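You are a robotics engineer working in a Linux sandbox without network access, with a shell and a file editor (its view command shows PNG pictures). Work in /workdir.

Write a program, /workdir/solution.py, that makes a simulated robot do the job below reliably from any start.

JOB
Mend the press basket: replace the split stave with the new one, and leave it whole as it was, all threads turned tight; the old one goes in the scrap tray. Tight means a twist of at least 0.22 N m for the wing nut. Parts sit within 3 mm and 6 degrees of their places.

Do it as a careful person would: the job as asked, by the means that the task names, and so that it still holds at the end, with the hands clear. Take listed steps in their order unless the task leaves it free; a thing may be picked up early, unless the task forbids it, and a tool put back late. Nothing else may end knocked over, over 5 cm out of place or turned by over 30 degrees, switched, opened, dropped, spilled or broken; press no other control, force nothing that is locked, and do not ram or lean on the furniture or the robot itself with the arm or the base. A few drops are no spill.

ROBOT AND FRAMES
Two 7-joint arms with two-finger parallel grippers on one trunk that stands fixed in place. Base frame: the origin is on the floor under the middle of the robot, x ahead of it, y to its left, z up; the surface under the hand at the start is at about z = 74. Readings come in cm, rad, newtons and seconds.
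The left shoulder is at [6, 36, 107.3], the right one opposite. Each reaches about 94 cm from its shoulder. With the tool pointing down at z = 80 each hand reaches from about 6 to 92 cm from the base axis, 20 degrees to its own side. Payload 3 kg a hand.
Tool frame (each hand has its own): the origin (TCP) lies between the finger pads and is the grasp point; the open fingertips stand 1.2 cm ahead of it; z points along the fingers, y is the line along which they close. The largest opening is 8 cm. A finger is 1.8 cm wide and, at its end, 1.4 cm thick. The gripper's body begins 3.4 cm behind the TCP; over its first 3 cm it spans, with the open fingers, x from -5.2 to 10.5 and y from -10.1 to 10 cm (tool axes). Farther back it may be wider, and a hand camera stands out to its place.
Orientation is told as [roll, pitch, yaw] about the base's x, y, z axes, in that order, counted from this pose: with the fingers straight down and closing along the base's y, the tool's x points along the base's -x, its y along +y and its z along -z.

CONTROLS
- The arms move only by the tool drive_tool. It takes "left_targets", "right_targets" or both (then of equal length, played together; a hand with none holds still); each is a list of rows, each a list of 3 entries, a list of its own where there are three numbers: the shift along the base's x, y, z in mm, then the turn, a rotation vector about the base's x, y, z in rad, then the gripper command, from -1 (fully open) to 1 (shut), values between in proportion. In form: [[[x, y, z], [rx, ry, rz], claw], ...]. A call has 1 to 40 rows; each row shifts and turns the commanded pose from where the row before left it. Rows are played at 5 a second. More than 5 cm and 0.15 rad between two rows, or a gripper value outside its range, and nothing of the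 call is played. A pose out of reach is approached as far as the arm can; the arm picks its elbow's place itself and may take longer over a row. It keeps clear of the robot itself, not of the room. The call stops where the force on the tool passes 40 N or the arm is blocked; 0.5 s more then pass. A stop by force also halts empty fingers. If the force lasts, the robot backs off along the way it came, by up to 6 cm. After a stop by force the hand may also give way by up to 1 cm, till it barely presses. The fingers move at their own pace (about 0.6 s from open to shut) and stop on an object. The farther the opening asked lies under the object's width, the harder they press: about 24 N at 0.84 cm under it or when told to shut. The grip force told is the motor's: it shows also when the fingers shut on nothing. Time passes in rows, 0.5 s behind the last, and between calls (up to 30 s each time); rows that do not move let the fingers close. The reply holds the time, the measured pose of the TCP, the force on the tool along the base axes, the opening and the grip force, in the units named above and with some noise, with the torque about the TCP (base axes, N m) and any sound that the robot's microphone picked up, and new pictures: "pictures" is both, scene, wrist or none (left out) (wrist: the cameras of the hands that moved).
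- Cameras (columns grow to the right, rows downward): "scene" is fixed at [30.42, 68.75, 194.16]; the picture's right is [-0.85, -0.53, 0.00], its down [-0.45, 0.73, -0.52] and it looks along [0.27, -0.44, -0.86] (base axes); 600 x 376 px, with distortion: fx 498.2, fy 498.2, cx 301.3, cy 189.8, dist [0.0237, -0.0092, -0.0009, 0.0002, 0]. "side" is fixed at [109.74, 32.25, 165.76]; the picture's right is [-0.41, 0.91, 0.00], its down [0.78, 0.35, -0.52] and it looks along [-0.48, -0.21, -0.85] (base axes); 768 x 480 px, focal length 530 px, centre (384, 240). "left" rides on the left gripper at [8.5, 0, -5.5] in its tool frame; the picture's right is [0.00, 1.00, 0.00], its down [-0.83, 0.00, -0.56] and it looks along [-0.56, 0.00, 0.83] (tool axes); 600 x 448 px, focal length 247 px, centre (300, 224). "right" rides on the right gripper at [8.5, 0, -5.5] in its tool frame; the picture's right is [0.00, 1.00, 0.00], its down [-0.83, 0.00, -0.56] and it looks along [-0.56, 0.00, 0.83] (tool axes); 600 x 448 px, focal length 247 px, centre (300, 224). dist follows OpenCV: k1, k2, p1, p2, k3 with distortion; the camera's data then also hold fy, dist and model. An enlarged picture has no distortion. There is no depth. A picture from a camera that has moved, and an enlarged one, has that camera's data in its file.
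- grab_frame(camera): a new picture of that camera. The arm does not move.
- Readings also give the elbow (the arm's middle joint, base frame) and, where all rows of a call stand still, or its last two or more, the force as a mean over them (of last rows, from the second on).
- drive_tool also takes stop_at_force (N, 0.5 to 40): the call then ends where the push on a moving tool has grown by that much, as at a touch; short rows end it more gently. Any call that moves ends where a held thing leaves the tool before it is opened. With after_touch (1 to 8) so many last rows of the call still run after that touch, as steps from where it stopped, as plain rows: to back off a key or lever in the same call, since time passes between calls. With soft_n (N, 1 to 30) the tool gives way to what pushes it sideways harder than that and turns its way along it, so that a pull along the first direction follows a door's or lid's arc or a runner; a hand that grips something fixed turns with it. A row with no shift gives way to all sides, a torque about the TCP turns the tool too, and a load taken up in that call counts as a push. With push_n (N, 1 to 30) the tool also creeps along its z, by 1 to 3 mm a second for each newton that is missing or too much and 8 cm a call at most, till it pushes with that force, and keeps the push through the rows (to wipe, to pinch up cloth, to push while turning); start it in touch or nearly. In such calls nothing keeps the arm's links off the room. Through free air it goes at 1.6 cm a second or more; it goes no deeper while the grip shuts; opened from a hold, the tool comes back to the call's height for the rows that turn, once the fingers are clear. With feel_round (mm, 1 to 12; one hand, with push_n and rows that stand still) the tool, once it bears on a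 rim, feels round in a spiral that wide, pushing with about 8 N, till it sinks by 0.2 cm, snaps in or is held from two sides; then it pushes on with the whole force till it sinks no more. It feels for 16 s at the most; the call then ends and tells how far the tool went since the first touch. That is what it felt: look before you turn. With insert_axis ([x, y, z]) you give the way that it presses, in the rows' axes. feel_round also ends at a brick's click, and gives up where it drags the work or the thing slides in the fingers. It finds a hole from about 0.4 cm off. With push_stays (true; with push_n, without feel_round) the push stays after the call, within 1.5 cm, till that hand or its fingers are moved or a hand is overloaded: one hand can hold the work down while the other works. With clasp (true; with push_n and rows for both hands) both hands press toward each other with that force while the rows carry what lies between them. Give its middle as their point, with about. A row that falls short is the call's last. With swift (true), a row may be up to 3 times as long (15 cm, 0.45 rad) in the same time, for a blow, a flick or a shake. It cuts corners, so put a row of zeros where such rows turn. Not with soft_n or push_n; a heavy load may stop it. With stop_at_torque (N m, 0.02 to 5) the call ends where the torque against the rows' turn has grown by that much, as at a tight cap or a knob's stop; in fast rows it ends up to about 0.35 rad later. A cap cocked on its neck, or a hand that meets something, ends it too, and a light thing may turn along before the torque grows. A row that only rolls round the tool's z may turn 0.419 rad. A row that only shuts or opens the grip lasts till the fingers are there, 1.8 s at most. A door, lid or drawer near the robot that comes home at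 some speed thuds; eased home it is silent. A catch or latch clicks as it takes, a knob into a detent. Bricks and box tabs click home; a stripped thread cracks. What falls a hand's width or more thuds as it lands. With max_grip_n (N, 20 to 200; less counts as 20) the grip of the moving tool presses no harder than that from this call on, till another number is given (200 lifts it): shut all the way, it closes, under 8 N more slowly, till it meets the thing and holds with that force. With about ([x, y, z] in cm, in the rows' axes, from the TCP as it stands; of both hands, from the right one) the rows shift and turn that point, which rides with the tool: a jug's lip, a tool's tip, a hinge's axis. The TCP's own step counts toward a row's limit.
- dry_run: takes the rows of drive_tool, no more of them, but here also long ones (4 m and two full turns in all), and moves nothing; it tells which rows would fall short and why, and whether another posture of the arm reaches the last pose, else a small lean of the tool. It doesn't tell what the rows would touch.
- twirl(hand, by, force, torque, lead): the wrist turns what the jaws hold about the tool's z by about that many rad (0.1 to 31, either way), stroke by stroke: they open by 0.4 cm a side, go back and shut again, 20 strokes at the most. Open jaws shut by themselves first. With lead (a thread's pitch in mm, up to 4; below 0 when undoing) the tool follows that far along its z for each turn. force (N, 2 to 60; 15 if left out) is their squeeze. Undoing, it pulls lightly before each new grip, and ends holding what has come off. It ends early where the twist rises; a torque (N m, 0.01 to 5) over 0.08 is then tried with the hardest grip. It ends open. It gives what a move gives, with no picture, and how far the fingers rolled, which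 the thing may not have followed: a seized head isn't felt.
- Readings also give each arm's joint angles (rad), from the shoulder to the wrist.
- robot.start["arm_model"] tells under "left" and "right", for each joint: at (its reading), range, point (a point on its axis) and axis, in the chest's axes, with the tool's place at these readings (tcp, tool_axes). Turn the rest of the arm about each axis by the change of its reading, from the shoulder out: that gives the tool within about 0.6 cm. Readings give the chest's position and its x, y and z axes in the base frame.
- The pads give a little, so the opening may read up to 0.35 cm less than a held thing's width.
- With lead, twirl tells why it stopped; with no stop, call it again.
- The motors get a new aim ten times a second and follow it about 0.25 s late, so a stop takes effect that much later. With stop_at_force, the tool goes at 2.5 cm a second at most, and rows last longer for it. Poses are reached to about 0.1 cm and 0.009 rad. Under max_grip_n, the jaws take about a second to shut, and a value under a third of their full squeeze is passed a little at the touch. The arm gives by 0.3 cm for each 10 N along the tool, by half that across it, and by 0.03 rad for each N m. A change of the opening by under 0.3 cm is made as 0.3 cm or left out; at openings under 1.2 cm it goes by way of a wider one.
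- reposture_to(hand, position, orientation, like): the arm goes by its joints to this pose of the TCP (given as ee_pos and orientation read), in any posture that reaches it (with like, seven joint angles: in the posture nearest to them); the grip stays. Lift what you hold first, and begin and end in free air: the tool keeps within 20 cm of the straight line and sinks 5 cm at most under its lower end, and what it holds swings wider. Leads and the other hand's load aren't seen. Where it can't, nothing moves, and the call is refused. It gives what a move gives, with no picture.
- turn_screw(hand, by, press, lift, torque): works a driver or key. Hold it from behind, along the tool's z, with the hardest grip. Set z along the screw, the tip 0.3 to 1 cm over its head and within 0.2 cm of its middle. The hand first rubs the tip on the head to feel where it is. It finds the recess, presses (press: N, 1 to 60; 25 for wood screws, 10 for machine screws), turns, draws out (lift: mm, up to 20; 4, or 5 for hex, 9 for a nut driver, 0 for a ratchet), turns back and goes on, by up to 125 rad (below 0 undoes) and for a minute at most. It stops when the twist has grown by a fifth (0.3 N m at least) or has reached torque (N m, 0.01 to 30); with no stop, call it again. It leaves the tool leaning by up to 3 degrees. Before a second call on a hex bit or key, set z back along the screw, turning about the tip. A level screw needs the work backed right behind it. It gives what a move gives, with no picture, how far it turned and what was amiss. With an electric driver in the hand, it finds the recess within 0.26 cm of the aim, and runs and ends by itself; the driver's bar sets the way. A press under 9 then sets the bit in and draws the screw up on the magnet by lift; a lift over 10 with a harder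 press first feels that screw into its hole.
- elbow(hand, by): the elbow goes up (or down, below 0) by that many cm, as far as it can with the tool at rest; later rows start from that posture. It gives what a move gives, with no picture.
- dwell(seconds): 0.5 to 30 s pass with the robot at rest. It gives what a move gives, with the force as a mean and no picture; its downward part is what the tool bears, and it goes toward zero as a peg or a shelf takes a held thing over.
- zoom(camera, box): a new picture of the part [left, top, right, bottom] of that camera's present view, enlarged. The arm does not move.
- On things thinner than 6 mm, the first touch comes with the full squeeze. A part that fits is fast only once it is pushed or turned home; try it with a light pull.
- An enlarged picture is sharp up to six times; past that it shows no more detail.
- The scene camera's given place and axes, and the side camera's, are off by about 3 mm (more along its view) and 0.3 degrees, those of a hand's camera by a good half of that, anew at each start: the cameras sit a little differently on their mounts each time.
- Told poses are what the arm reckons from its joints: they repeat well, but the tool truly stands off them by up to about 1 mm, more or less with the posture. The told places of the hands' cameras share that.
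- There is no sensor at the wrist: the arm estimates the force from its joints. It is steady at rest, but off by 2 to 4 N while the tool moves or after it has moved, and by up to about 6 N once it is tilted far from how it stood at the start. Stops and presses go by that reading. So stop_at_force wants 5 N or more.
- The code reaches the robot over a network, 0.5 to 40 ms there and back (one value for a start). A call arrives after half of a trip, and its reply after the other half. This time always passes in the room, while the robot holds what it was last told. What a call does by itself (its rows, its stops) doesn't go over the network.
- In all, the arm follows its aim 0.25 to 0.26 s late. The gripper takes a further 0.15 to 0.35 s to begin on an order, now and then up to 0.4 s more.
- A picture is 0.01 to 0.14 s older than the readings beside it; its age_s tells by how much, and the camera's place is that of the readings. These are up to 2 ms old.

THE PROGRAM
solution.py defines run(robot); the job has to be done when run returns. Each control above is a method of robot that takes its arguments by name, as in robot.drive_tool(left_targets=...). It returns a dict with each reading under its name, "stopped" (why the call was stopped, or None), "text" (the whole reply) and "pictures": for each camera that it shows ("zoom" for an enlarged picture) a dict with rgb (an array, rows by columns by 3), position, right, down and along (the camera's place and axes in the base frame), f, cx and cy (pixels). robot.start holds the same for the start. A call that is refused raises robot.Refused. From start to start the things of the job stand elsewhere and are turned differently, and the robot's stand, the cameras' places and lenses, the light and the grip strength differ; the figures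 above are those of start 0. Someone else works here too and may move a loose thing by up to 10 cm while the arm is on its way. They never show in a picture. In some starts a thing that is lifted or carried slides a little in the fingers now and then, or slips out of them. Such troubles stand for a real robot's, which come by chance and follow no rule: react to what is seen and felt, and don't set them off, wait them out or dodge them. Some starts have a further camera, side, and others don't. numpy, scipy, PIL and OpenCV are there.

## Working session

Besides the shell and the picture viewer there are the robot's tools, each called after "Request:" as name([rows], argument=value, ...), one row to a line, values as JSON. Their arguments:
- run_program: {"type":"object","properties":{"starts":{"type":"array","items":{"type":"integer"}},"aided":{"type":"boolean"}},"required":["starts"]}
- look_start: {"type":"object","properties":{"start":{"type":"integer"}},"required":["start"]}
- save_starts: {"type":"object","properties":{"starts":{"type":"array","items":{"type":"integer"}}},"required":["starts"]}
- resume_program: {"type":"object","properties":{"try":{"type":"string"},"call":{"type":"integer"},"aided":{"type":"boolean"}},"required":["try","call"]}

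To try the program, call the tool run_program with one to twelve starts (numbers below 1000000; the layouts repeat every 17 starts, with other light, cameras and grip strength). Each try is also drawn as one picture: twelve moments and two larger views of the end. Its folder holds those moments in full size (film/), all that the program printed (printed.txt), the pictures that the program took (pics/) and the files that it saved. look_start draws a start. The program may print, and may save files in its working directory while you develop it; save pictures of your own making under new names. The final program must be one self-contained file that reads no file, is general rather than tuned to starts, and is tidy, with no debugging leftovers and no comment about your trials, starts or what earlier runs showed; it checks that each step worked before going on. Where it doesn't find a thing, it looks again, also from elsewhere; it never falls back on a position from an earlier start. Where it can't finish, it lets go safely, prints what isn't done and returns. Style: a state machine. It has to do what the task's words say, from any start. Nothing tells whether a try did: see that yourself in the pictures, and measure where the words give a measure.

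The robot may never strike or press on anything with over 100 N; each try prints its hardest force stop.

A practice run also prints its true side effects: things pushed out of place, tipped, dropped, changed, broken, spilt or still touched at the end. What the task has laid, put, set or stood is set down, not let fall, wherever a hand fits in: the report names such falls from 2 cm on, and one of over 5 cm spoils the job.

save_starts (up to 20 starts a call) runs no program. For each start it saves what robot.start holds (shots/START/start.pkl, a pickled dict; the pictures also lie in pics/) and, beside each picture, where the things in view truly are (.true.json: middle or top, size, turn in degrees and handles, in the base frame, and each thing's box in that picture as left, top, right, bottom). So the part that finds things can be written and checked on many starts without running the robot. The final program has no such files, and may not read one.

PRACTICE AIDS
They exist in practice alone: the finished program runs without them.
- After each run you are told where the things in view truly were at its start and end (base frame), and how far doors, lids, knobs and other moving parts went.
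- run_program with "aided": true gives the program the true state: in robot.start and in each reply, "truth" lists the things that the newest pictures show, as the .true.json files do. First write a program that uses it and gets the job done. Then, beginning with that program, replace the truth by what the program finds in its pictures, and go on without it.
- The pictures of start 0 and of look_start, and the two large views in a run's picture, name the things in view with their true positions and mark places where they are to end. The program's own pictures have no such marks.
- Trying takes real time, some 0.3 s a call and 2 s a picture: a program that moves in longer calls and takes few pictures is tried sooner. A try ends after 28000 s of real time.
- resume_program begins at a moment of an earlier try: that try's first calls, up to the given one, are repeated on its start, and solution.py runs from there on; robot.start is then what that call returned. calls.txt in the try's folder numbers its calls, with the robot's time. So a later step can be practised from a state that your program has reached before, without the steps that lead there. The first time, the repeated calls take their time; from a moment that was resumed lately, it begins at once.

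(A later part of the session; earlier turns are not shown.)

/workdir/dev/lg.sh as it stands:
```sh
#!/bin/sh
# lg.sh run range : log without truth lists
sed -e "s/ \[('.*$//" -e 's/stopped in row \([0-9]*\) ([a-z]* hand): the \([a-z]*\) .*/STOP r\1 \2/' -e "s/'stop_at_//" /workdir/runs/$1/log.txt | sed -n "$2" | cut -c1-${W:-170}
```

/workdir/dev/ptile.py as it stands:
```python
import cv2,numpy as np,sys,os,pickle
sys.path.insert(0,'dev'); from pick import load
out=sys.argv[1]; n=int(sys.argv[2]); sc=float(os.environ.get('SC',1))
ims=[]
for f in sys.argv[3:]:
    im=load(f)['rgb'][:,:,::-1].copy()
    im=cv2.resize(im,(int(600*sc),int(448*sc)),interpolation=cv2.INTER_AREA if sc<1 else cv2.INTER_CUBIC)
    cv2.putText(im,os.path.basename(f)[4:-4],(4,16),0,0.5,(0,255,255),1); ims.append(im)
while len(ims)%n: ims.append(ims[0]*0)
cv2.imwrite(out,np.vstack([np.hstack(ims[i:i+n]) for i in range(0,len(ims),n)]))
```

```bash
cd /workdir && W=190 dev/lg.sh 013_start18 '805,910p' | grep -v "fit_about leads\|likely_poses\|look\|^==" | cut -c1-190 | head -60; python3 dev/ptile.py dev/t.png 2 runs/013_start18/pic_322_survey_views.pkl runs/013_start18/pic_324_survey_views.pkl runs/013_start18/pic_327_inspect.pkl runs/013_start17/pic_002_survey_views.pkl
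```

```text
#342 r t 702.0 [35.94, -44.93, 112.0] [-0.001, -0.003, 0.002] F [-0.3, -0.1, 0.5] T -0.05 w 7.97 q7 -0.335   
#343 l t 705.0 [41.74, -10.04, 95.06] [0.005, 0.002, -0.908] F [-0.9, 0.8, -0.4] T 0.03 w 7.99 q7 0.052   
#345 l t 706.8 [41.8, -10.01, 95.07] [-0.003, 0.005, -2.209] F [-0.6, -0.1, -1.2] T -0.08 w 7.99 q7 -1.223   
#347 l t 708.9 [41.85, -10.0, 95.06] [0.0, -0.002, 0.093] F [-0.2, 0.1, -1.4] T -0.02 w 7.99 q7 1.019   
      fit_any_way inspect [41.94, -10.4, 74.09] yaw -62.7 tilt 0.4 sup 0.86 n 588  0.8s
#349 l t 716.5 [36.07, 45.0, 112.06] [-0.002, -0.004, 0.0] F [-1.3, -0.4, -1.6] T -0.02 w 7.99 q7 0.112   
#350 r t 721.2 [41.95, -10.83, 80.85] [0.0, -0.297, 1.569] F [0.4, 1.3, 0.8] T 0.12 w 0.0 q7 -1.909   
#351 r t 723.7 [41.96, -10.79, 77.75] [0.0, -0.297, 1.569] F [0.8, 1.2, 0.6] T -0.01 w 0.0 q7 -2.051 {force': 6} STOP r10 force
#352 r t 724.4 [42.01, -10.87, 77.71] [-0.003, -0.297, 1.569] F [1.4, 0.5, 4.1] T 0.12 w 0.0 q7 -2.056   
#353 r t 728.1 [41.94, -18.81, 77.56] [0.0, -0.299, 1.567] F [1.6, 2.0, -0.9] T 0.14 w 0.0 q7 -2.285 {force': 10}  
!! choose_grip no hand could get at the wing nut
!! pick_up no hand could get at the wing nut
!! perch_nut no hand could get at the wing nut
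#354 r t 730.0 [41.93, -18.77, 82.01] [0.0, -0.296, 1.569] F [1.9, 0.4, 1.5] T -0.05 w 1.61 q7 -2.051   
#355 r t 735.1 [52.02, -24.0, 115.92] [0.004, 0.103, 0.002] F [-1.3, 0.5, 0.4] T 0.0 w 7.99 q7 0.168   
#357 l t 737.5 [52.03, 23.99, 115.95] [-0.002, 0.103, 0.0] F [-0.2, 1.4, -0.4] T -0.05 w 7.99 q7 0.305   
#359 r t 743.8 [36.01, -44.95, 112.08] [-0.002, -0.002, 0.003] F [2.3, 0.7, 1.1] T 0.0 w 7.99 q7 -0.312   
#360 l t 746.7 [41.91, -10.21, 95.02] [0.002, -0.003, -0.909] F [-0.9, 0.2, -1.2] T 0.02 w 7.99 q7 -0.017   
#362 l t 748.5 [41.92, -10.22, 95.05] [0.002, -0.002, -2.21] F [-0.6, 0.5, -1.0] T 0.03 w 7.99 q7 -1.279   
#364 l t 750.6 [41.92, -10.17, 95.08] [0.0, -0.005, 0.091] F [-1.1, 0.0, -1.0] T -0.05 w 7.99 q7 0.963   
      fit_any_way inspect [41.89, -10.3, 74.05] yaw 117.8 tilt 0.5 sup 0.90 n 588  0.8s
#366 l t 758.3 [36.03, 45.05, 112.07] [0.0, -0.003, 0.0] F [-1.3, 0.8, -0.8] T -0.02 w 7.99 q7 0.23   
#367 r t 763.2 [41.93, -10.66, 80.77] [0.0, -0.302, 1.569] F [-0.4, -0.3, -0.3] T 0.13 w 0.0 q7 -1.95   
#368 r t 766.1 [41.93, -10.6, 77.24] [0.0, -0.302, 1.569] F [1.4, 1.6, -0.2] T 0.21 w 0.0 q7 -2.117 {force': 6} STOP r12 force
#369 r t 766.8 [41.89, -10.59, 77.08] [0.0, -0.302, 1.569] F [2.2, 1.9, 0.2] T 0.15 w 0.0 q7 -2.128   
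#370 r t 770.5 [41.88, -18.65, 77.14] [-0.002, -0.304, 1.569] F [1.3, 1.8, 4.0] T 0.05 w 0.0 q7 -2.346 {force': 10}  
!! choose_grip no hand could get at the wing nut
!! pick_up no hand could get at the wing nut
!! perch_nut no hand could get at the wing nut
#371 r t 771.5 [41.88, -18.71, 77.14] [0.005, -0.296, 1.566] F [1.0, -0.5, 0.7] T 0.07 w 0.82 q7 -2.316  STOP r1 force
!! recover the right arm was STOP r1 force
#372 r t 773.4 [41.85, -18.68, 81.61] [0.007, -0.297, 1.565] F [0.4, 0.3, 0.9] T 0.11 w 2.38 q7 -2.073   ['stops so far: 1, the hardest at 40 N']
#373 r t 778.5 [52.03, -23.94, 115.97] [0.002, 0.099, -0.002] F [-0.1, 0.0, 0.5] T -0.05 w 7.97 q7 0.188   ['stops so far: 1, the hardest at 40 N']
#375 l t 781.0 [52.0, 23.97, 116.0] [-0.002, 0.098, 0.003] F [-1.3, 0.1, -1.1] T -0.08 w 7.99 q7 0.367   ['stops so far: 1, the hardest at 40 N']
```

View /workdir/dev/t.png

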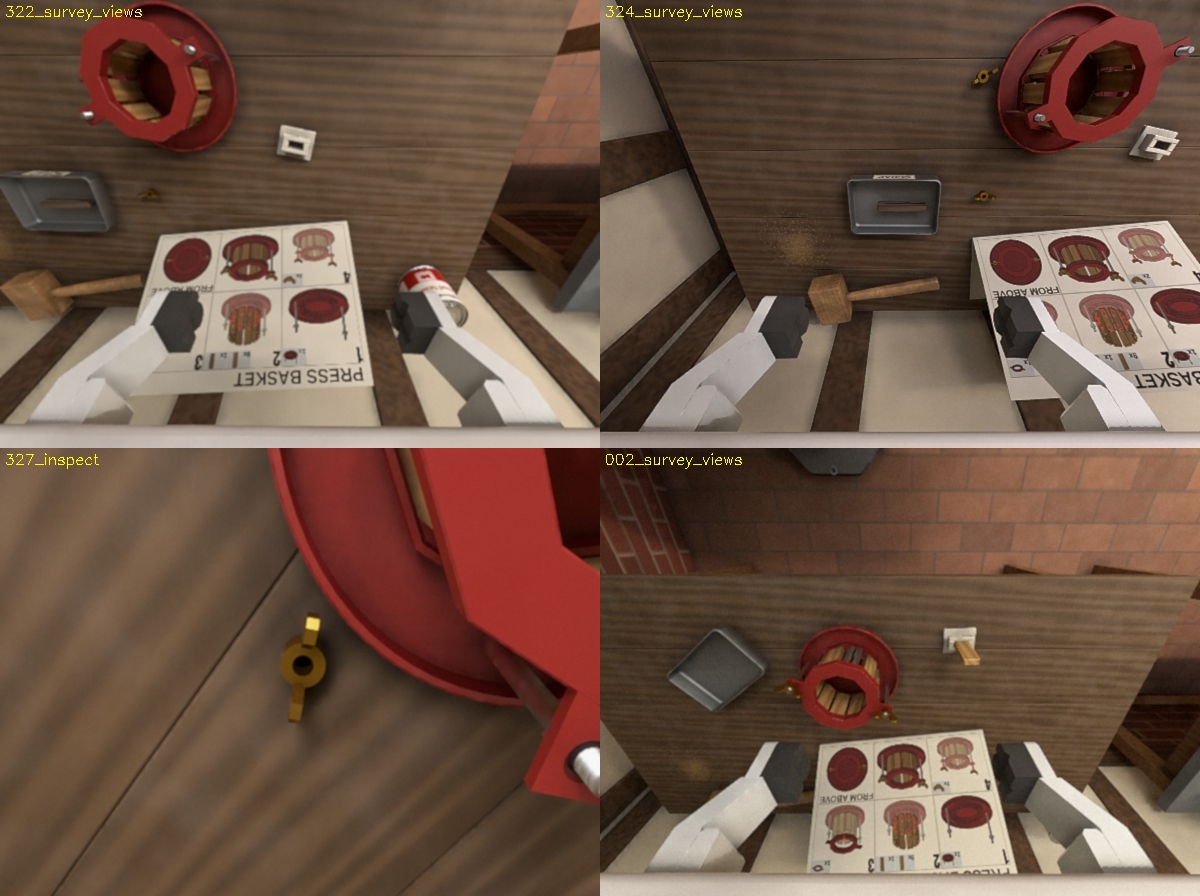

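```bash
cd /workdir && for f in runs/01[023]_*/log.txt; do grep -n "left the tool" $f | grep -v "^.*!!" | while IFS=: read n rest; do echo "$f $(sed -n "$((n-1))p" $f | cut -c1-60 | grep -c INJECT) | $(echo $rest | cut -c1-75) | $(sed -n "$((n+1))p" $f | cut -c1-50) | grip@ $(head -$n $f | grep "force': 12" | tail -1 | cut -c1-45)"; done; done | sed 's/runs.//; s/.log.txt//'; grep -c "slipped" runs/013_start19/printed.txt; cat runs/013_start19/printed.txt
```

```text
010_start0 0 | #202 l t 430.5 [70.54, 36.7, 91.69] [0.005, -0.002, 0.344] F [1.4, 0.7, 0.6 | !! perch_nut the wing nut slipped out of the finge | grip@ #169 l t 375.4 [62.36, 36.5, 86.45] [0.003, -
010_start1 0 | #190 l t 399.5 [50.51, 31.74, 91.87] [0.012, -0.005, -0.311] F [-0.5, 0.5,  | !! seat_hoop the hoop slipped out of the fingers | grip@ #170 r t 367.6 [52.92, 22.95, 86.47] [-0.003,
012_start13 0 | #217 r t 438.7 [76.46, -41.85, 91.64] [-0.004, 0.021, -0.742] F [-1.5, 1.9, | !! park the split stave slipped out of the fingers | grip@ #204 r t 425.2 [76.04, -43.96, 85.44] [0.005,
013_start18 0 | #120 l t 275.9 [55.62, 41.39, 84.71] [-0.007, -0.007, -0.257] F [-1.0, 0.0, | !! park the hoop slipped out of the fingers | grip@ #119 l t 272.3 [38.37, 0.07, 87.92] [-0.005, 
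013_start18 0 | #282 l t 579.2 [55.62, 41.32, 78.03] [-0.003, -0.002, -0.265] F [-1.1, -0.8 | !! pick_up the hoop slipped out of the fingers | grip@ #282 l t 579.2 [55.62, 41.32, 78.03] [-0.003,
013_start18 0 | #448 l t 941.8 [54.4, -8.93, 90.56] [0.003, -0.007, -2.85] F [-0.6, 0.6, 0. | !! perch_nut the wing nut slipped out of the finge | grip@ #445 l t 939.1 [63.09, -7.05, 78.3] [-0.002, 
013_start19 0 | #250 l t 539.6 [50.99, 59.86, 102.55] [0.002, -0.369, -0.133] F [-0.5, 1.2, | !! park the new stave slipped out of the fingers | grip@ #247 l t 533.7 [53.01, 40.97, 78.21] [-0.028,
013_start19 0 | #270 l t 584.4 [50.39, 66.72, 89.57] [0.009, -0.796, -0.794] F [-1.1, 0.3,  | !! park the new stave slipped out of the fingers | grip@ #267 l t 575.2 [53.85, 49.33, 78.25] [-0.031,
013_start20 0 | #258 r t 537.4 [57.05, -27.15, 90.6] [-0.002, 0.005, 1.103] F [1.0, -0.3, 1 | !! seat_hoop the hoop slipped out of the fingers | grip@ #255 r t 535.0 [56.6, -30.55, 78.1] [0.002, 0
013_start21 0 | #128 l t 286.4 [67.02, 58.79, 79.72] [-0.002, -0.004, -0.787] F [1.4, 1.8,  | !! park the hoop slipped out of the fingers | grip@ #127 l t 282.6 [72.91, 16.75, 87.49] [-0.005,
013_start21 0 | #383 l t 748.8 [65.06, 37.81, 90.26] [0.002, -0.005, 0.454] F [0.7, 1.1, -0 | !! perch_nut the wing nut slipped out of the finge | grip@ #380 l t 746.6 [65.01, 38.03, 77.99] [0.003, 
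013_start32 0 | #55 l t 121.8 [54.02, 21.72, 90.7] [0.0, -0.001, 0.403] F [0.0, -0.7, -0.9] | !! park the wing nut slipped out of the fingers | grip@ 
5
park_hoop: the hoop slipped out of the fingers
scrap_stave: the split stave slipped out of the fingers
scrap_stave: no hand could get at the split stave
set_new_stave: the new stave slipped out of the fingers
set_new_stave: the new stave slipped out of the fingers
set_new_stave: the new stave slipped out of the fingers
```

```bash
cd /workdir && for s in 30 31 32; do n=$(grep -n "pick_up the fingers did not shut" runs/013_start$s/log.txt | cut -d: -f1); for k in $n; do echo "--- $s $k"; W=200 dev/lg.sh 013_start$s "$((k-9)),$((k))p" | grep "fit_any\|choose_grip\|^#" | tail -5; sed -n "1,${k}p" runs/013_start$s/log.txt | grep look | tail -1 | grep -o "('wing nut[^)]*)" | tr '\n' ' '; echo; done; done
```

```text
--- 30 601
#284 l t 560.8 [35.89, 44.97, 111.98] [0.0, -0.002, -0.002] F [-1.1, 2.1, -1.3] T -0.02 w 8.01 q7 0.003   
#285 r t 566.3 [49.99, 21.76, 80.41] [0.066, 0.534, 2.653] F [0.0, -2.1, 2.4] T 0.14 w 8.01 q7 -1.171   
#286 r t 567.6 [49.85, 21.7, 80.45] [0.068, 0.534, 2.655] F [-0.2, -2.3, 2.2] T 0.11 w 5.71 q7 -1.169   
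#287 r t 570.2 [49.76, 21.47, 75.78] [0.068, 0.534, 2.653] F [0.1, -1.3, 2.4] T 0.03 w 5.71 q7 -1.138 {force': 9}  
#288 r t 572.0 [49.72, 21.74, 76.44] [0.054, 0.534, 2.649] F [-1.3, 0.2, 13.4] T 0.12 w 1.08 q7 -1.134   
('wing nut', [50.2, 21.3, 74.9], 60.0, 90) ('wing nut', [51.1, 30.9, 75.2], -90.0, 0) 
--- 31 528
      -> choose_grip [left; grip([0.0, 0.0, 1.7] yaw -90.0 tilt 180.0 w4.2 usual True)]  0.2s
#249 l t 518.7 [60.07, -6.76, 80.17] [-0.002, -0.003, 0.143] F [-0.2, 0.0, -1.1] T 0.05 w 7.96 q7 1.007   
#250 l t 520.0 [60.06, -6.76, 80.17] [-0.002, -0.003, 0.143] F [-0.3, 0.1, -0.9] T 0.05 w 5.66 q7 1.009   
#251 l t 522.5 [60.07, -6.81, 75.73] [-0.002, -0.003, 0.143] F [-0.1, -0.9, 0.8] T 0.0 w 5.66 q7 1.016 {force': 9}  
#252 l t 524.2 [60.06, -6.81, 75.71] [-0.002, -0.003, 0.143] F [-0.2, -0.6, 0.8] T 0.0 w 0.0 q7 1.016   
('wing nut', [59.9, -6.8, 75.2], 98.0, 0) ('wing nut', [52.9, 37.9, 75.2], -75.0, 0) 
--- 32 772
      -> choose_grip [left; grip([-0.32, 1.0, 1.69] yaw 104.3 tilt 120.0 w4.2 usual False)]  0.1s
#330 l t 660.9 [74.16, 20.52, 80.68] [-0.064, 0.529, -2.557] F [3.2, -0.5, -2.4] T 0.27 w 7.98 q7 -1.534   
#331 l t 662.2 [74.13, 20.69, 80.68] [-0.073, 0.532, -2.562] F [2.1, 0.1, -2.4] T 0.32 w 5.68 q7 -1.534   
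#332 l t 664.5 [74.04, 20.91, 76.56] [-0.07, 0.536, -2.559] F [1.4, 0.4, -1.6] T 0.47 w 5.68 q7 -1.471 {force': 9}  ['the left forearm leant on something, up to 13 N']
#333 l t 666.4 [74.08, 21.0, 76.51] [-0.068, 0.543, -2.555] F [1.4, 1.3, -1.3] T 0.31 w 0.0 q7 -1.457   ['the left forearm leant on something, up to 17 N']
('wing nut', [74.2, 21.1, 74.9], -54.0, 90) ('wing nut', [50.9, -14.2, 75.2], 89.0, 0) 
--- 32 827
      -> choose_grip [left; grip([-0.32, 1.0, 1.68] yaw 104.3 tilt 135.0 w4.2 usual False)]  0.0s
#346 l t 699.5 [79.96, 26.09, 80.9] [-0.08, 0.803, -2.901] F [2.8, -0.3, -1.2] T 0.21 w 8.0 q7 -1.164   
#347 l t 700.8 [79.93, 26.2, 80.94] [-0.082, 0.801, -2.892] F [3.0, -0.3, -2.1] T 0.21 w 5.7 q7 -1.169   
#348 l t 703.3 [79.76, 26.3, 76.25] [-0.082, 0.803, -2.894] F [2.3, -0.6, -1.4] T 0.37 w 5.7 q7 -1.021 {force': 9}  
#349 l t 705.5 [79.77, 26.29, 76.27] [-0.082, 0.803, -2.892] F [1.5, -1.7, -1.9] T 0.42 w 0.0 q7 -1.021   
('wing nut', [80.2, 26.4, 74.9], -72.0, 90) ('wing nut', [50.9, -14.2, 75.2], 89.0, 0) 
--- 32 937
      -> choose_grip [left; grip([0.21, 0.67, 1.7] yaw 75.7 tilt 120.0 w4.2 usual False)]  0.1s
#378 l t 773.9 [74.41, 22.24, 80.31] [0.059, 0.518, -2.105] F [2.4, -1.1, -2.1] T 0.4 w 8.0 q7 -1.23   
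#379 l t 775.2 [74.46, 22.08, 80.34] [0.059, 0.518, -2.105] F [2.3, -1.6, -2.9] T 0.39 w 5.7 q7 -1.23   
#380 l t 777.7 [74.65, 21.92, 75.95] [0.059, 0.518, -2.105] F [2.2, 0.5, -2.7] T 0.3 w 5.7 q7 -1.19 {force': 9}  
#381 l t 779.0 [74.77, 21.65, 76.58] [0.066, 0.522, -2.105] F [2.9, -4.1, 4.8] T 0.32 w 1.24 q7 -1.19   
('wing nut', [74.9, 22.3, 74.9], -32.0, 90) ('wing nut', [50.9, -14.2, 75.2], 89.0, 0) 
```

```bash
cd /workdir && cat dev/ed.py && cat dev/fake.py
```

```text
def sub(f,a,b):
    f='/workdir/src/'+f; s=open(f).read(); assert s.count(a)==1,(f,s.count(a),a); open(f,'w').write(s.replace(a,b))
def between(f,a,b,new):
    f='/workdir/src/'+f; s=open(f).read(); i=s.index(a); j=s.index(b,i+1) if b else len(s); open(f,'w').write(s[:i]+new+s[j:])
"""Rough offline stand-in for the robot: kinematics-free tool, toy contacts, flat-shaded renderer. Logic tests only."""
import sys,os,glob,pickle,json,time
LAY,SEED=int(sys.argv[1]),int(sys.argv[2]); OPT=dict(a.split('=') for a in sys.argv[3:])
os.environ['FAKE_LOG']=f'/tmp/fake_{LAY}_{SEED}.log'; os.environ['OMP_NUM_THREADS']=os.environ['OPENBLAS_NUM_THREADS']='1'
for f in sorted(glob.glob(os.environ.get('SRC','/workdir/src')+'/[0-9]*.py'))+['/workdir/dev/devlog.py']+['/workdir/dev/inject.py']*('inject' in OPT): exec(compile(open(f).read(),f,'exec'))
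cv2.setNumThreads(1)
from scipy.spatial import HalfspaceIntersection
from scipy.optimize import linprog
rng=np.random.default_rng(SEED)
_V={}
def verts(pl):
    k=pl.tobytes()
    if k not in _V:
        c=linprog([0,0,0,-1],A_ub=np.column_stack([pl[:,:3],np.ones(len(pl))]),b_ub=-pl[:,3],bounds=[(None,None)]*4).x[:3]
        _V[k]=HalfspaceIntersection(pl,c).intersections
    return _V[k]
RGB=dict(table=(95,68,48),red=(115,26,28),brass=(190,135,35),wood=(190,135,70),old=(112,88,66),grey=(105,98,92),white=(210,195,170),dark=(45,42,40),steel=(150,140,135))
class Ob:
    def __init__(s,name,planes,col,pose,pts=None): s.name,s.planes,s.col,s.pose,s.pts=name,planes,col,pose,pts; s.rod=None; s.shape=Shape(planes)
def pts_of(sh): return sh.edges.point
class Fake:
    class Refused(Exception): pass
    def __init__(s):
        st=s.start=pickle.load(open(f'/workdir/shots/{LAY}/start.pkl','rb')); s.t=0
        T={t['name']:t for f in glob.glob(f'/workdir/shots/{LAY}/pics/*.true.json') for t in json.load(open(f))['things']}
        P=lambda n,z: upright([*T[n].get('centre',T[n].get('top'))[:2],z],math.radians(T[n]['yaw']))
        if 'jitter' in OPT:
            c=np.array([*T['juice pan']['centre'][:2],0]) if 'centre' in T['juice pan'] else np.array([*T['juice pan']['top'][:2],0])
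            G=upright(c+[*rng.uniform(-1,1,2)*(2,4),0],rng.uniform(-.15,.15))*Pose(-c); P0=P
            J={n:upright([*rng.uniform(-2,2,2),0],rng.uniform(-.3,.3)) for n in T}; J['juice pan']=Pose()
            P=lambda n,z: G*P0(n,z)*J['juice pan' if n=='split stave' else n]
        B=s.B=P('juice pan',74)
        s.arms={h:Arm(Link(s),h) for h in('left','right')}
        s.near=max(25,min(B.p[0]-20,P('new stave',0).p[0]-12,P('basket scrap',0).p[0]-14))
        s.table=Ob('table',solid_shape([block(35,65,70,74,(s.near+35,5))],20).planes,'table',Pose())
        s.pan=Ob('pan',PAN.planes[:47],'red',B); s.rods=Ob('rods',PAN.planes[47:],'steel',B)
        s.tray=Ob('tray',TRAY_WALLS.planes,'grey',P('basket scrap',74)); s.holder=Ob('holder',HOLDER.planes,'white',P('new stave',74.8))
        s.card=Ob('card',solid_shape([block(7,15,0,8)],20).planes,'white',upright(B.p+(30,10,0),0))
        s.hoop=Ob('hoop',HOOP.planes,'red',B*HOOP_ON_BASKET,pts_of(HOOP))
        s.nuts=[Ob('nut%d'%i,NUT.planes,'brass',B*on_rod(i,NUT_SEAT),pts_of(NUT)) for i in (0,1)]
        for i,n in enumerate(s.nuts): n.rod,n.th=i,0.
        s.k=int(np.argmin([length((B*sl).p[:2]-P('split stave',0).p[:2]) for sl in SLOTS]))
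        s.staves=[Ob('old' if i==s.k else 'stave',STAVE.planes,'old' if i==s.k else 'wood',B*sl,pts_of(STAVE)) for i,sl in enumerate(SLOTS)]
        s.old=s.staves[s.k]; s.new=Ob('new',STAVE.planes,'wood',s.holder.pose,pts_of(STAVE))
        s.obs=[s.table,s.pan,s.rods,s.tray,s.holder,s.card,s.hoop,*s.nuts,*s.staves,s.new]
        s.h={}
        for h in('left','right'):
            p=Pose(st[h+'_ee_pos'],Rotation.from_euler('xyz',st[h+'_orientation']).as_matrix()@TOOL_DOWN)
            s.h[h]=type('H',(),dict(cmd=p,pose=p,w=8.,held=None,hold=None,tq=0.,carry=0))()
        s.slips=[x.split(':') for x in OPT.get('slip','').split(',') if x]   # name:nth carry:rest
        s.moves=[x for x in OPT.get('move','').split(',') if x]; s.carries=Counter(); s.bumps=set()
    def reply(s,stopped=None,text=''):
        r=dict(time_s=round(s.t,1),stopped=stopped,text=text,pictures={})
        for h,H in s.h.items():
            r.update({h+'_ee_pos':_r(H.pose.p),h+'_orientation':_r(Rotation.from_matrix(H.pose.R@TOOL_DOWN).as_euler('xyz'),3),h+'_force':[0,0,0],h+'_torque':[0,0,round(H.tq,2)],h+'_grip_width':round(H.w,2),h+'_joint angles':[0]*7})
        return r
    def depth(s,pts,o): return -o.shape.distance(o.pose.inverse()(pts)).min()
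    def blocked(s,H,pose):
        o=H.held; fing=pose(np.vstack([block(.9,.7,-.7,1.2,(0,sd*(H.w/2+.75))) for sd in(1,-1)]))
        for q in s.obs:
            if q is not o and (q is s.table or length(q.pose.p-pose.p)<25) and s.depth(fing,q)>.1: return 'fingers on '+q.name
        if not o: return None
        P=pose*H.hold; L=s.B.inverse()*P; pts=P(o.pts); skip=[o]
        if o in s.nuts:
            for i in(0,1):
                if length((L.p-on_rod(i,0).p)[:2])<.12 and L.tilt<.15:
                    skip.append(s.rods)
                    if L.p[2]<NUT_PERCH-.03 and o.rod is None: return 'perch'
                elif length((L.p-on_rod(i,0).p)[:2])<1.2 and L.p[2]<ROD_TOP-.15 and L.p[2]>10: return 'rod tip'
        elif o is s.hoop:
            if length(L.p[:2])<.2 and abs(wrap(L.yaw,PI))<.03:
                skip+=[s.rods,*s.staves,s.new]
                if L.p[2]<HOOP_SEAT-.02: return 'seat'
        else:
            for fr,q in((s.B*SLOTS[s.k],s.pan),(s.holder.pose,s.holder)):
                M=fr.inverse()*P
                if length(M.p[:2])<.2 and abs(wrap(M.yaw,PI))<.1:
                    skip.append(q)
                    if M.p[2]<-.02: return 'pocket'
        for q in s.obs:
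            if q not in skip and (q is s.table or length(q.pose.p-P.p)<25) and s.depth(pts,q)>.03: return o.name+' on '+q.name
    def settle(s,o,how=None):
        P=o.pose; L=s.B.inverse()*P; sh={s.hoop:HOOP,**{n:NUT for n in s.nuts}}.get(o,STAVE)
        if how is None:
            if o.rod is not None: return
            if o in s.nuts:
                for i in(0,1):
                    if length((L.p-on_rod(i,0).p)[:2])<.15 and abs(L.p[2]-NUT_PERCH)<.2:
                        o.rod=i; th=(NUT_PERCH-NUT_SEAT)/THREAD_PITCH*2*PI; o.th=th+wrap(L.yaw-th); s.place_nut(o); return
            if o is s.hoop and length(L.p[:2])<.3 and L.p[2]>9: o.pose=s.B*upright(HOOP_SEAT*Z,round(L.yaw/PI)*PI); return
            if sh is STAVE:
                for fr in (s.B*SLOTS[s.k],s.holder.pose):
                    if length((fr.inverse()*P).p[:2])<.3 and P.tilt<.2: o.pose=fr; return
                    if length((fr.inverse()*P*END_OVER_END).p[:2])<.3 and P.tilt>3: o.pose=fr; return
            fall=P(o.pts)[:,2].min()-74
            if fall>.7: print('LET FALL',o.name,round(fall,1))
        c=P(o.pts).mean(0)
        if how=='hug':
            a=bearing(c-s.B.p); o.pose=upright(s.B.p+(11.3 if sh is STAVE else 11.9)*flat(a),a+(PI/2 if sh is STAVE else 0))*sh.resting(PI/2*Y if sh is STAVE else PI/2*X); return
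        if how=='tray':
            o.pose=s.tray.pose*upright((0,4.7,.4),0)*sh.resting(PI/2*Y); return
        if how is not None:
            rot={'up':0*X,'x':PI/2*X,'y':PI/2*Y,'down':PI*X,'z':2*PI/3*X}[how]
            for _ in range(200):
                o.pose=upright(at_height(c+rng.normal(0,2+_*.1,3),74),rng.uniform(0,7))*sh.resting(rot)
                if s.depth(o.pose(o.pts),s.table)>-.1 and o.pose.p[0]>s.near+6 and all(s.depth(o.pose(o.pts),q)<-.3 for q in s.obs if q not in(o,s.table)) and length((o.pose.p-s.B.p)[:2])>11.5: break
            return
        up=P.R[2]; 
        if sh is HOOP: k=2
        elif sh is NUT: k=2 if abs(up[2])>.8 else 1
        else: k=2 if abs(up[2])>.99 else int(abs(up[1])>abs(up[0]))
        a=P.R[:,k]*np.sign(up[k]); ax=np.cross(a,Z); R=turn(unit(ax)*math.asin(min(1,length(ax))))@P.R
        if sh is STAVE and k!=2:
            lo=P(o.pts); c=lo[lo[:,2]<lo[:,2].min()+.3].mean(0)+(4.7*unit(at_height(P.R[:,2],0))*np.sign(up[2]) if abs(up[2])>.1 else 0)
        q=Pose(R=R)(o.pts); intray=np.all(abs(s.tray.pose.inverse()(c)[:2])<TRAY_HALF)
        o.pose=Pose(at_height(c-q.mean(0),74+.4*intray-q[:,2].min()),R)
    def place_nut(s,o): o.pose=s.B*on_rod(o.rod,NUT_SEAT+THREAD_PITCH*o.th/2/PI,o.th)
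    def grip(s,H,claw):
        want=4*(1-claw)
        if H.held:
            if want>H.w+.1: o,H.held=H.held,None; H.tq=0; s.settle(o)
            else: return
        if want>=H.w: H.w=want; return
        g=np.stack(np.meshgrid(np.linspace(-.8,.8,5),np.arange(-H.w/2,H.w/2,.05),np.linspace(-.6,1.1,6),indexing='ij'),-1).reshape(-1,3)
        for o in s.obs:
            if o.pts is None or length(o.pose.p-H.pose.p)>14: continue
            y=g[o.shape.contains(o.pose.inverse()(H.pose(g))),1]
            if len(y):
                H.w=y.max()-y.min(); H.held=o
                if o.rod is None: o.pose=o.pose.shifted(-H.pose.R[:,1]*(y.max()+y.min())/2)
                H.hold=H.pose.inverse()*o.pose; H.carry=0; H.counted=False; s.t+=.6; return
        H.w=want
    def drive_tool(s,left_targets=None,right_targets=None,stop_at_force=None,stop_at_torque=None,**k):
        h='left' if left_targets else 'right'; H=s.h[h]; rows=left_targets or right_targets; assert 1<=len(rows)<=40
        for sh,ro,c in rows:
            roll=length(np.cross(ro,H.cmd.R[:,2]))<1e-3 and length(sh)<1e-6
            if length(sh)>50 or length(ro)>(.419 if roll else .15) or abs(c)>1: raise s.Refused('row too long %s %s'%(sh,ro))
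        s.t+=.5; tq0=H.tq
        for i,(sh,ro,c) in enumerate(rows):
            s.t+=max(.2,length(sh)/25 if stop_at_force else 0); s.grip(H,c); sh=np.array(sh)/10; ro=np.array(ro)
            nxt=Pose(H.cmd.p+sh,turn(ro)@H.cmd.R); A=s.arms[h]
            if A.spare_reach(nxt)<-.1 or length(A.wrist(nxt))<20 or abs(A.wrist_turn(nxt))>2.9:
                print('REACH',h,round(s.t),_r(nxt.p),_r([A.spare_reach(nxt),A.wrist_turn(nxt)])); return s.reply(None,'out of reach')
            n=max(1,math.ceil(length(sh)/(.08 if stop_at_force else .6)))
            for _ in range(n):
                if not(sh.any() or ro.any()): break
                H.cmd=Pose(H.cmd.p+sh/n,turn(ro/n)@H.cmd.R); o=H.held; why=None
                if o and o.rod is not None:
                    o.th+=ro[2]/n; top=(NUT_PERCH-NUT_SEAT)/THREAD_PITCH*2*PI
                    if o.th>top+PI: o.th-=2*PI
                    s.place_nut(o); H.tq=.1-1.29*o.th if o.th<0 else 0
                    H.pose=Pose(at_height(H.cmd.p,o.pose.p[2]-(H.hold.p@H.cmd.R.T)[2]),H.cmd.R)
                    if o.th>top-PI and H.cmd.p[2]>H.pose.p[2]+.05: o.rod=None; H.pose=H.cmd
                    why='thread'
                    if stop_at_torque and ro[2]<0 and H.tq-tq0>stop_at_torque: return s.reply('stopped: the torque')
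                else:
                    why=s.blocked(H,H.cmd)
                    if why and not o and H.w<.1 and abs(sh[2])<1e-6:
                        q=next((q for q in s.obs if q.pts is not None and why=='fingers on '+q.name and length(q.pose.p-H.pose.p)<12),None)
                        if q: q.pose=q.pose.shifted(sh/n); H.pose=H.pose.shifted(sh/n); continue
                    if why and o is s.old and not stop_at_force and why in('old on tray','old on table'):
                        for _ in range(60):
                            sg=np.sign(H.hold.R[0,2] if abs(H.hold.R[0,2])>.02 else 1)*0+1
                            c2=[Pose(R=turn(d*.02*Y))*H.hold for d in(1,-1)]; H.hold=max(c2,key=lambda q:(H.cmd*q)(o.pts)[:,2].min())
                            why=s.blocked(H,H.cmd)
                            if not why: break
                    if not why: H.pose=H.cmd
                    if o: o.pose=H.pose*H.hold
                F=30*length(H.cmd.p-H.pose.p)
                if F>(stop_at_force or 40):
                    if not stop_at_force or why.startswith('fingers'): print('CONTACT',why,round(s.t))
                    H.cmd=H.pose; return s.reply('stopped: the force (%s)'%why)
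            if i%2==0:
                pts=H.pose(hand_shape(round(H.w)*1.).edges.point); pts=pts[H.pose.inverse()(pts)[:,2]<-.8]
                for q in s.obs:
                    if q is not H.held and (q is s.table or length(q.pose.p-H.pose.p)<35) and s.depth(pts,q)>.25 and (q.name,int(s.t/10)) not in s.bumps:
                        s.bumps.add((q.name,int(s.t/10))); print('BUMP hand on',q.name,round(s.t),_r(H.pose.p),round(s.depth(pts,q),1))
            o=H.held
            if o and o.rod is None and length(sh[:2])>1:
                H.carry+=length(sh[:2])
                if H.carry>9 and not H.counted:
                    H.counted=True; s.carries[o.name]+=1
                    for nm,nth,how in s.slips:
                        if nm==o.name and int(nth)==s.carries[nm]:
                            H.held=None; H.w=0; s.settle(o,how); log('FAKE slip',o.name,_show(o.pose)); return s.reply('stopped: the held thing left the tool')
            for nm in list(s.moves):
                q=next(q for q in s.obs if q.name==nm)
                if q is not H.held and q.pose.p[2]<74.9 and (q is s.tray or not H.held) and length(sh[:2])>1 and length((q.pose.p-H.pose.p)[:2])<6 and sh@(q.pose.p-H.pose.p)>0:
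                    s.moves.remove(nm)
                    if q is s.tray: q.pose=q.pose.shifted((3,-6,0))
                    elif q is s.holder: q.pose=s.new.pose=q.pose*upright((5,-6,0),.3)
                    else: q.pose=q.pose.shifted(7*flat(rng.uniform(0,7))); s.settle(q,'up')
                    log('FAKE moved',nm,_show(q.pose))
        return s.reply()
    def zoom(s,camera,box): return s.grab_frame(camera,box)
    def grab_frame(s,camera,box=(0,0,600,448)):
        H=s.h[camera]; eye=H.pose*Arm.CAMERA; eye=Pose(eye.p,Rotation.from_matrix(eye.R).as_matrix()); k=600/(box[2]-box[0]); f=247*k; c=(np.array([300,224])-box[:2])*k
        W,Hh=600,448; u,v=np.meshgrid(np.arange(W,dtype='f4')+.5,np.arange(Hh,dtype='f4')+.5)
        rays=np.dstack([(u-c[0])/f,(v-c[1])/f,np.ones_like(u)]).astype('f4'); zb=np.full((Hh,W),1e4,'f4'); im=np.zeros((Hh,W,3),'f4')+(60,30,22)
        fs=finger_shape(max(H.w-.1,0)).planes
        for o in s.obs+[Ob('hand',[p+[0,0,0,.08] for p in fs[1:]],'dark',H.pose)]:
            M=eye.inverse()*o.pose
            for pl in o.planes:
                V=M(verts(pl))
                if V[:,2].max()<1: continue
                if V[:,2].min()>1:
                    px=c+f*V[:,:2]/V[:,2:]; a=np.clip(px.min(0).astype(int),0,(W,Hh)); b=np.clip(px.max(0).astype(int)+1,0,(W,Hh))
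                else: a,b=np.array([0,0]),np.array([W,Hh])
                if (b<=a).any(): continue
                n=(pl[:,:3]@M.R.T).astype('f4'); d=(pl[:,3]-n@M.p).astype('f4'); sl=np.s_[a[1]:b[1],a[0]:b[0]]
                rate=rays[sl]@n.T; t=-d/np.where(abs(rate)<1e-7,1e-7,rate); en=np.where(rate<0,t,-1e9); j=en.argmax(-1); t0=en.max(-1)
                hit=(t0<np.where(rate>=0,t,1e9).min(-1))&(t0>.5)&(t0<zb[sl])
                sh=.62+.38*(n@eye.R.T)@unit(np.array([-.35,.25,1]))
                zb[sl][hit]=t0[hit]; im[sl][hit]=sh[j[hit],None]*np.array(RGB[o.col])
        im=cv2.GaussianBlur(im,(0,0),.6)+rng.normal(0,1.5,im.shape)
        return dict(text='',stopped=None,pictures={camera:dict(rgb=np.clip(im,0,255).astype('u1'),position=eye.p,right=eye.R[:,0],down=eye.R[:,1],along=eye.R[:,2],f=f,cx=c[0],cy=c[1])})
    def verdict(s):
        ok=[n.rod is not None and n.th<-.1 for n in s.nuts]+[length(s.hoop.pose.p-(s.B*HOOP_ON_BASKET).p)<.3,length(s.new.pose.p-(s.B*SLOTS[s.k]).p)<.3,np.all(abs(s.tray.pose.inverse()(s.old.pose(s.old.pts))[:,:2])<TRAY_HALF)]
        return 'OK' if all(ok) else 'FAIL %s'%ok
if __name__=='__main__':
    r=Fake(); t0=time.time(); run(r); print('RESULT',LAY,SEED,OPT,r.verdict(),'sim %.0f real %.0f'%(r.t,time.time()-t0))
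```

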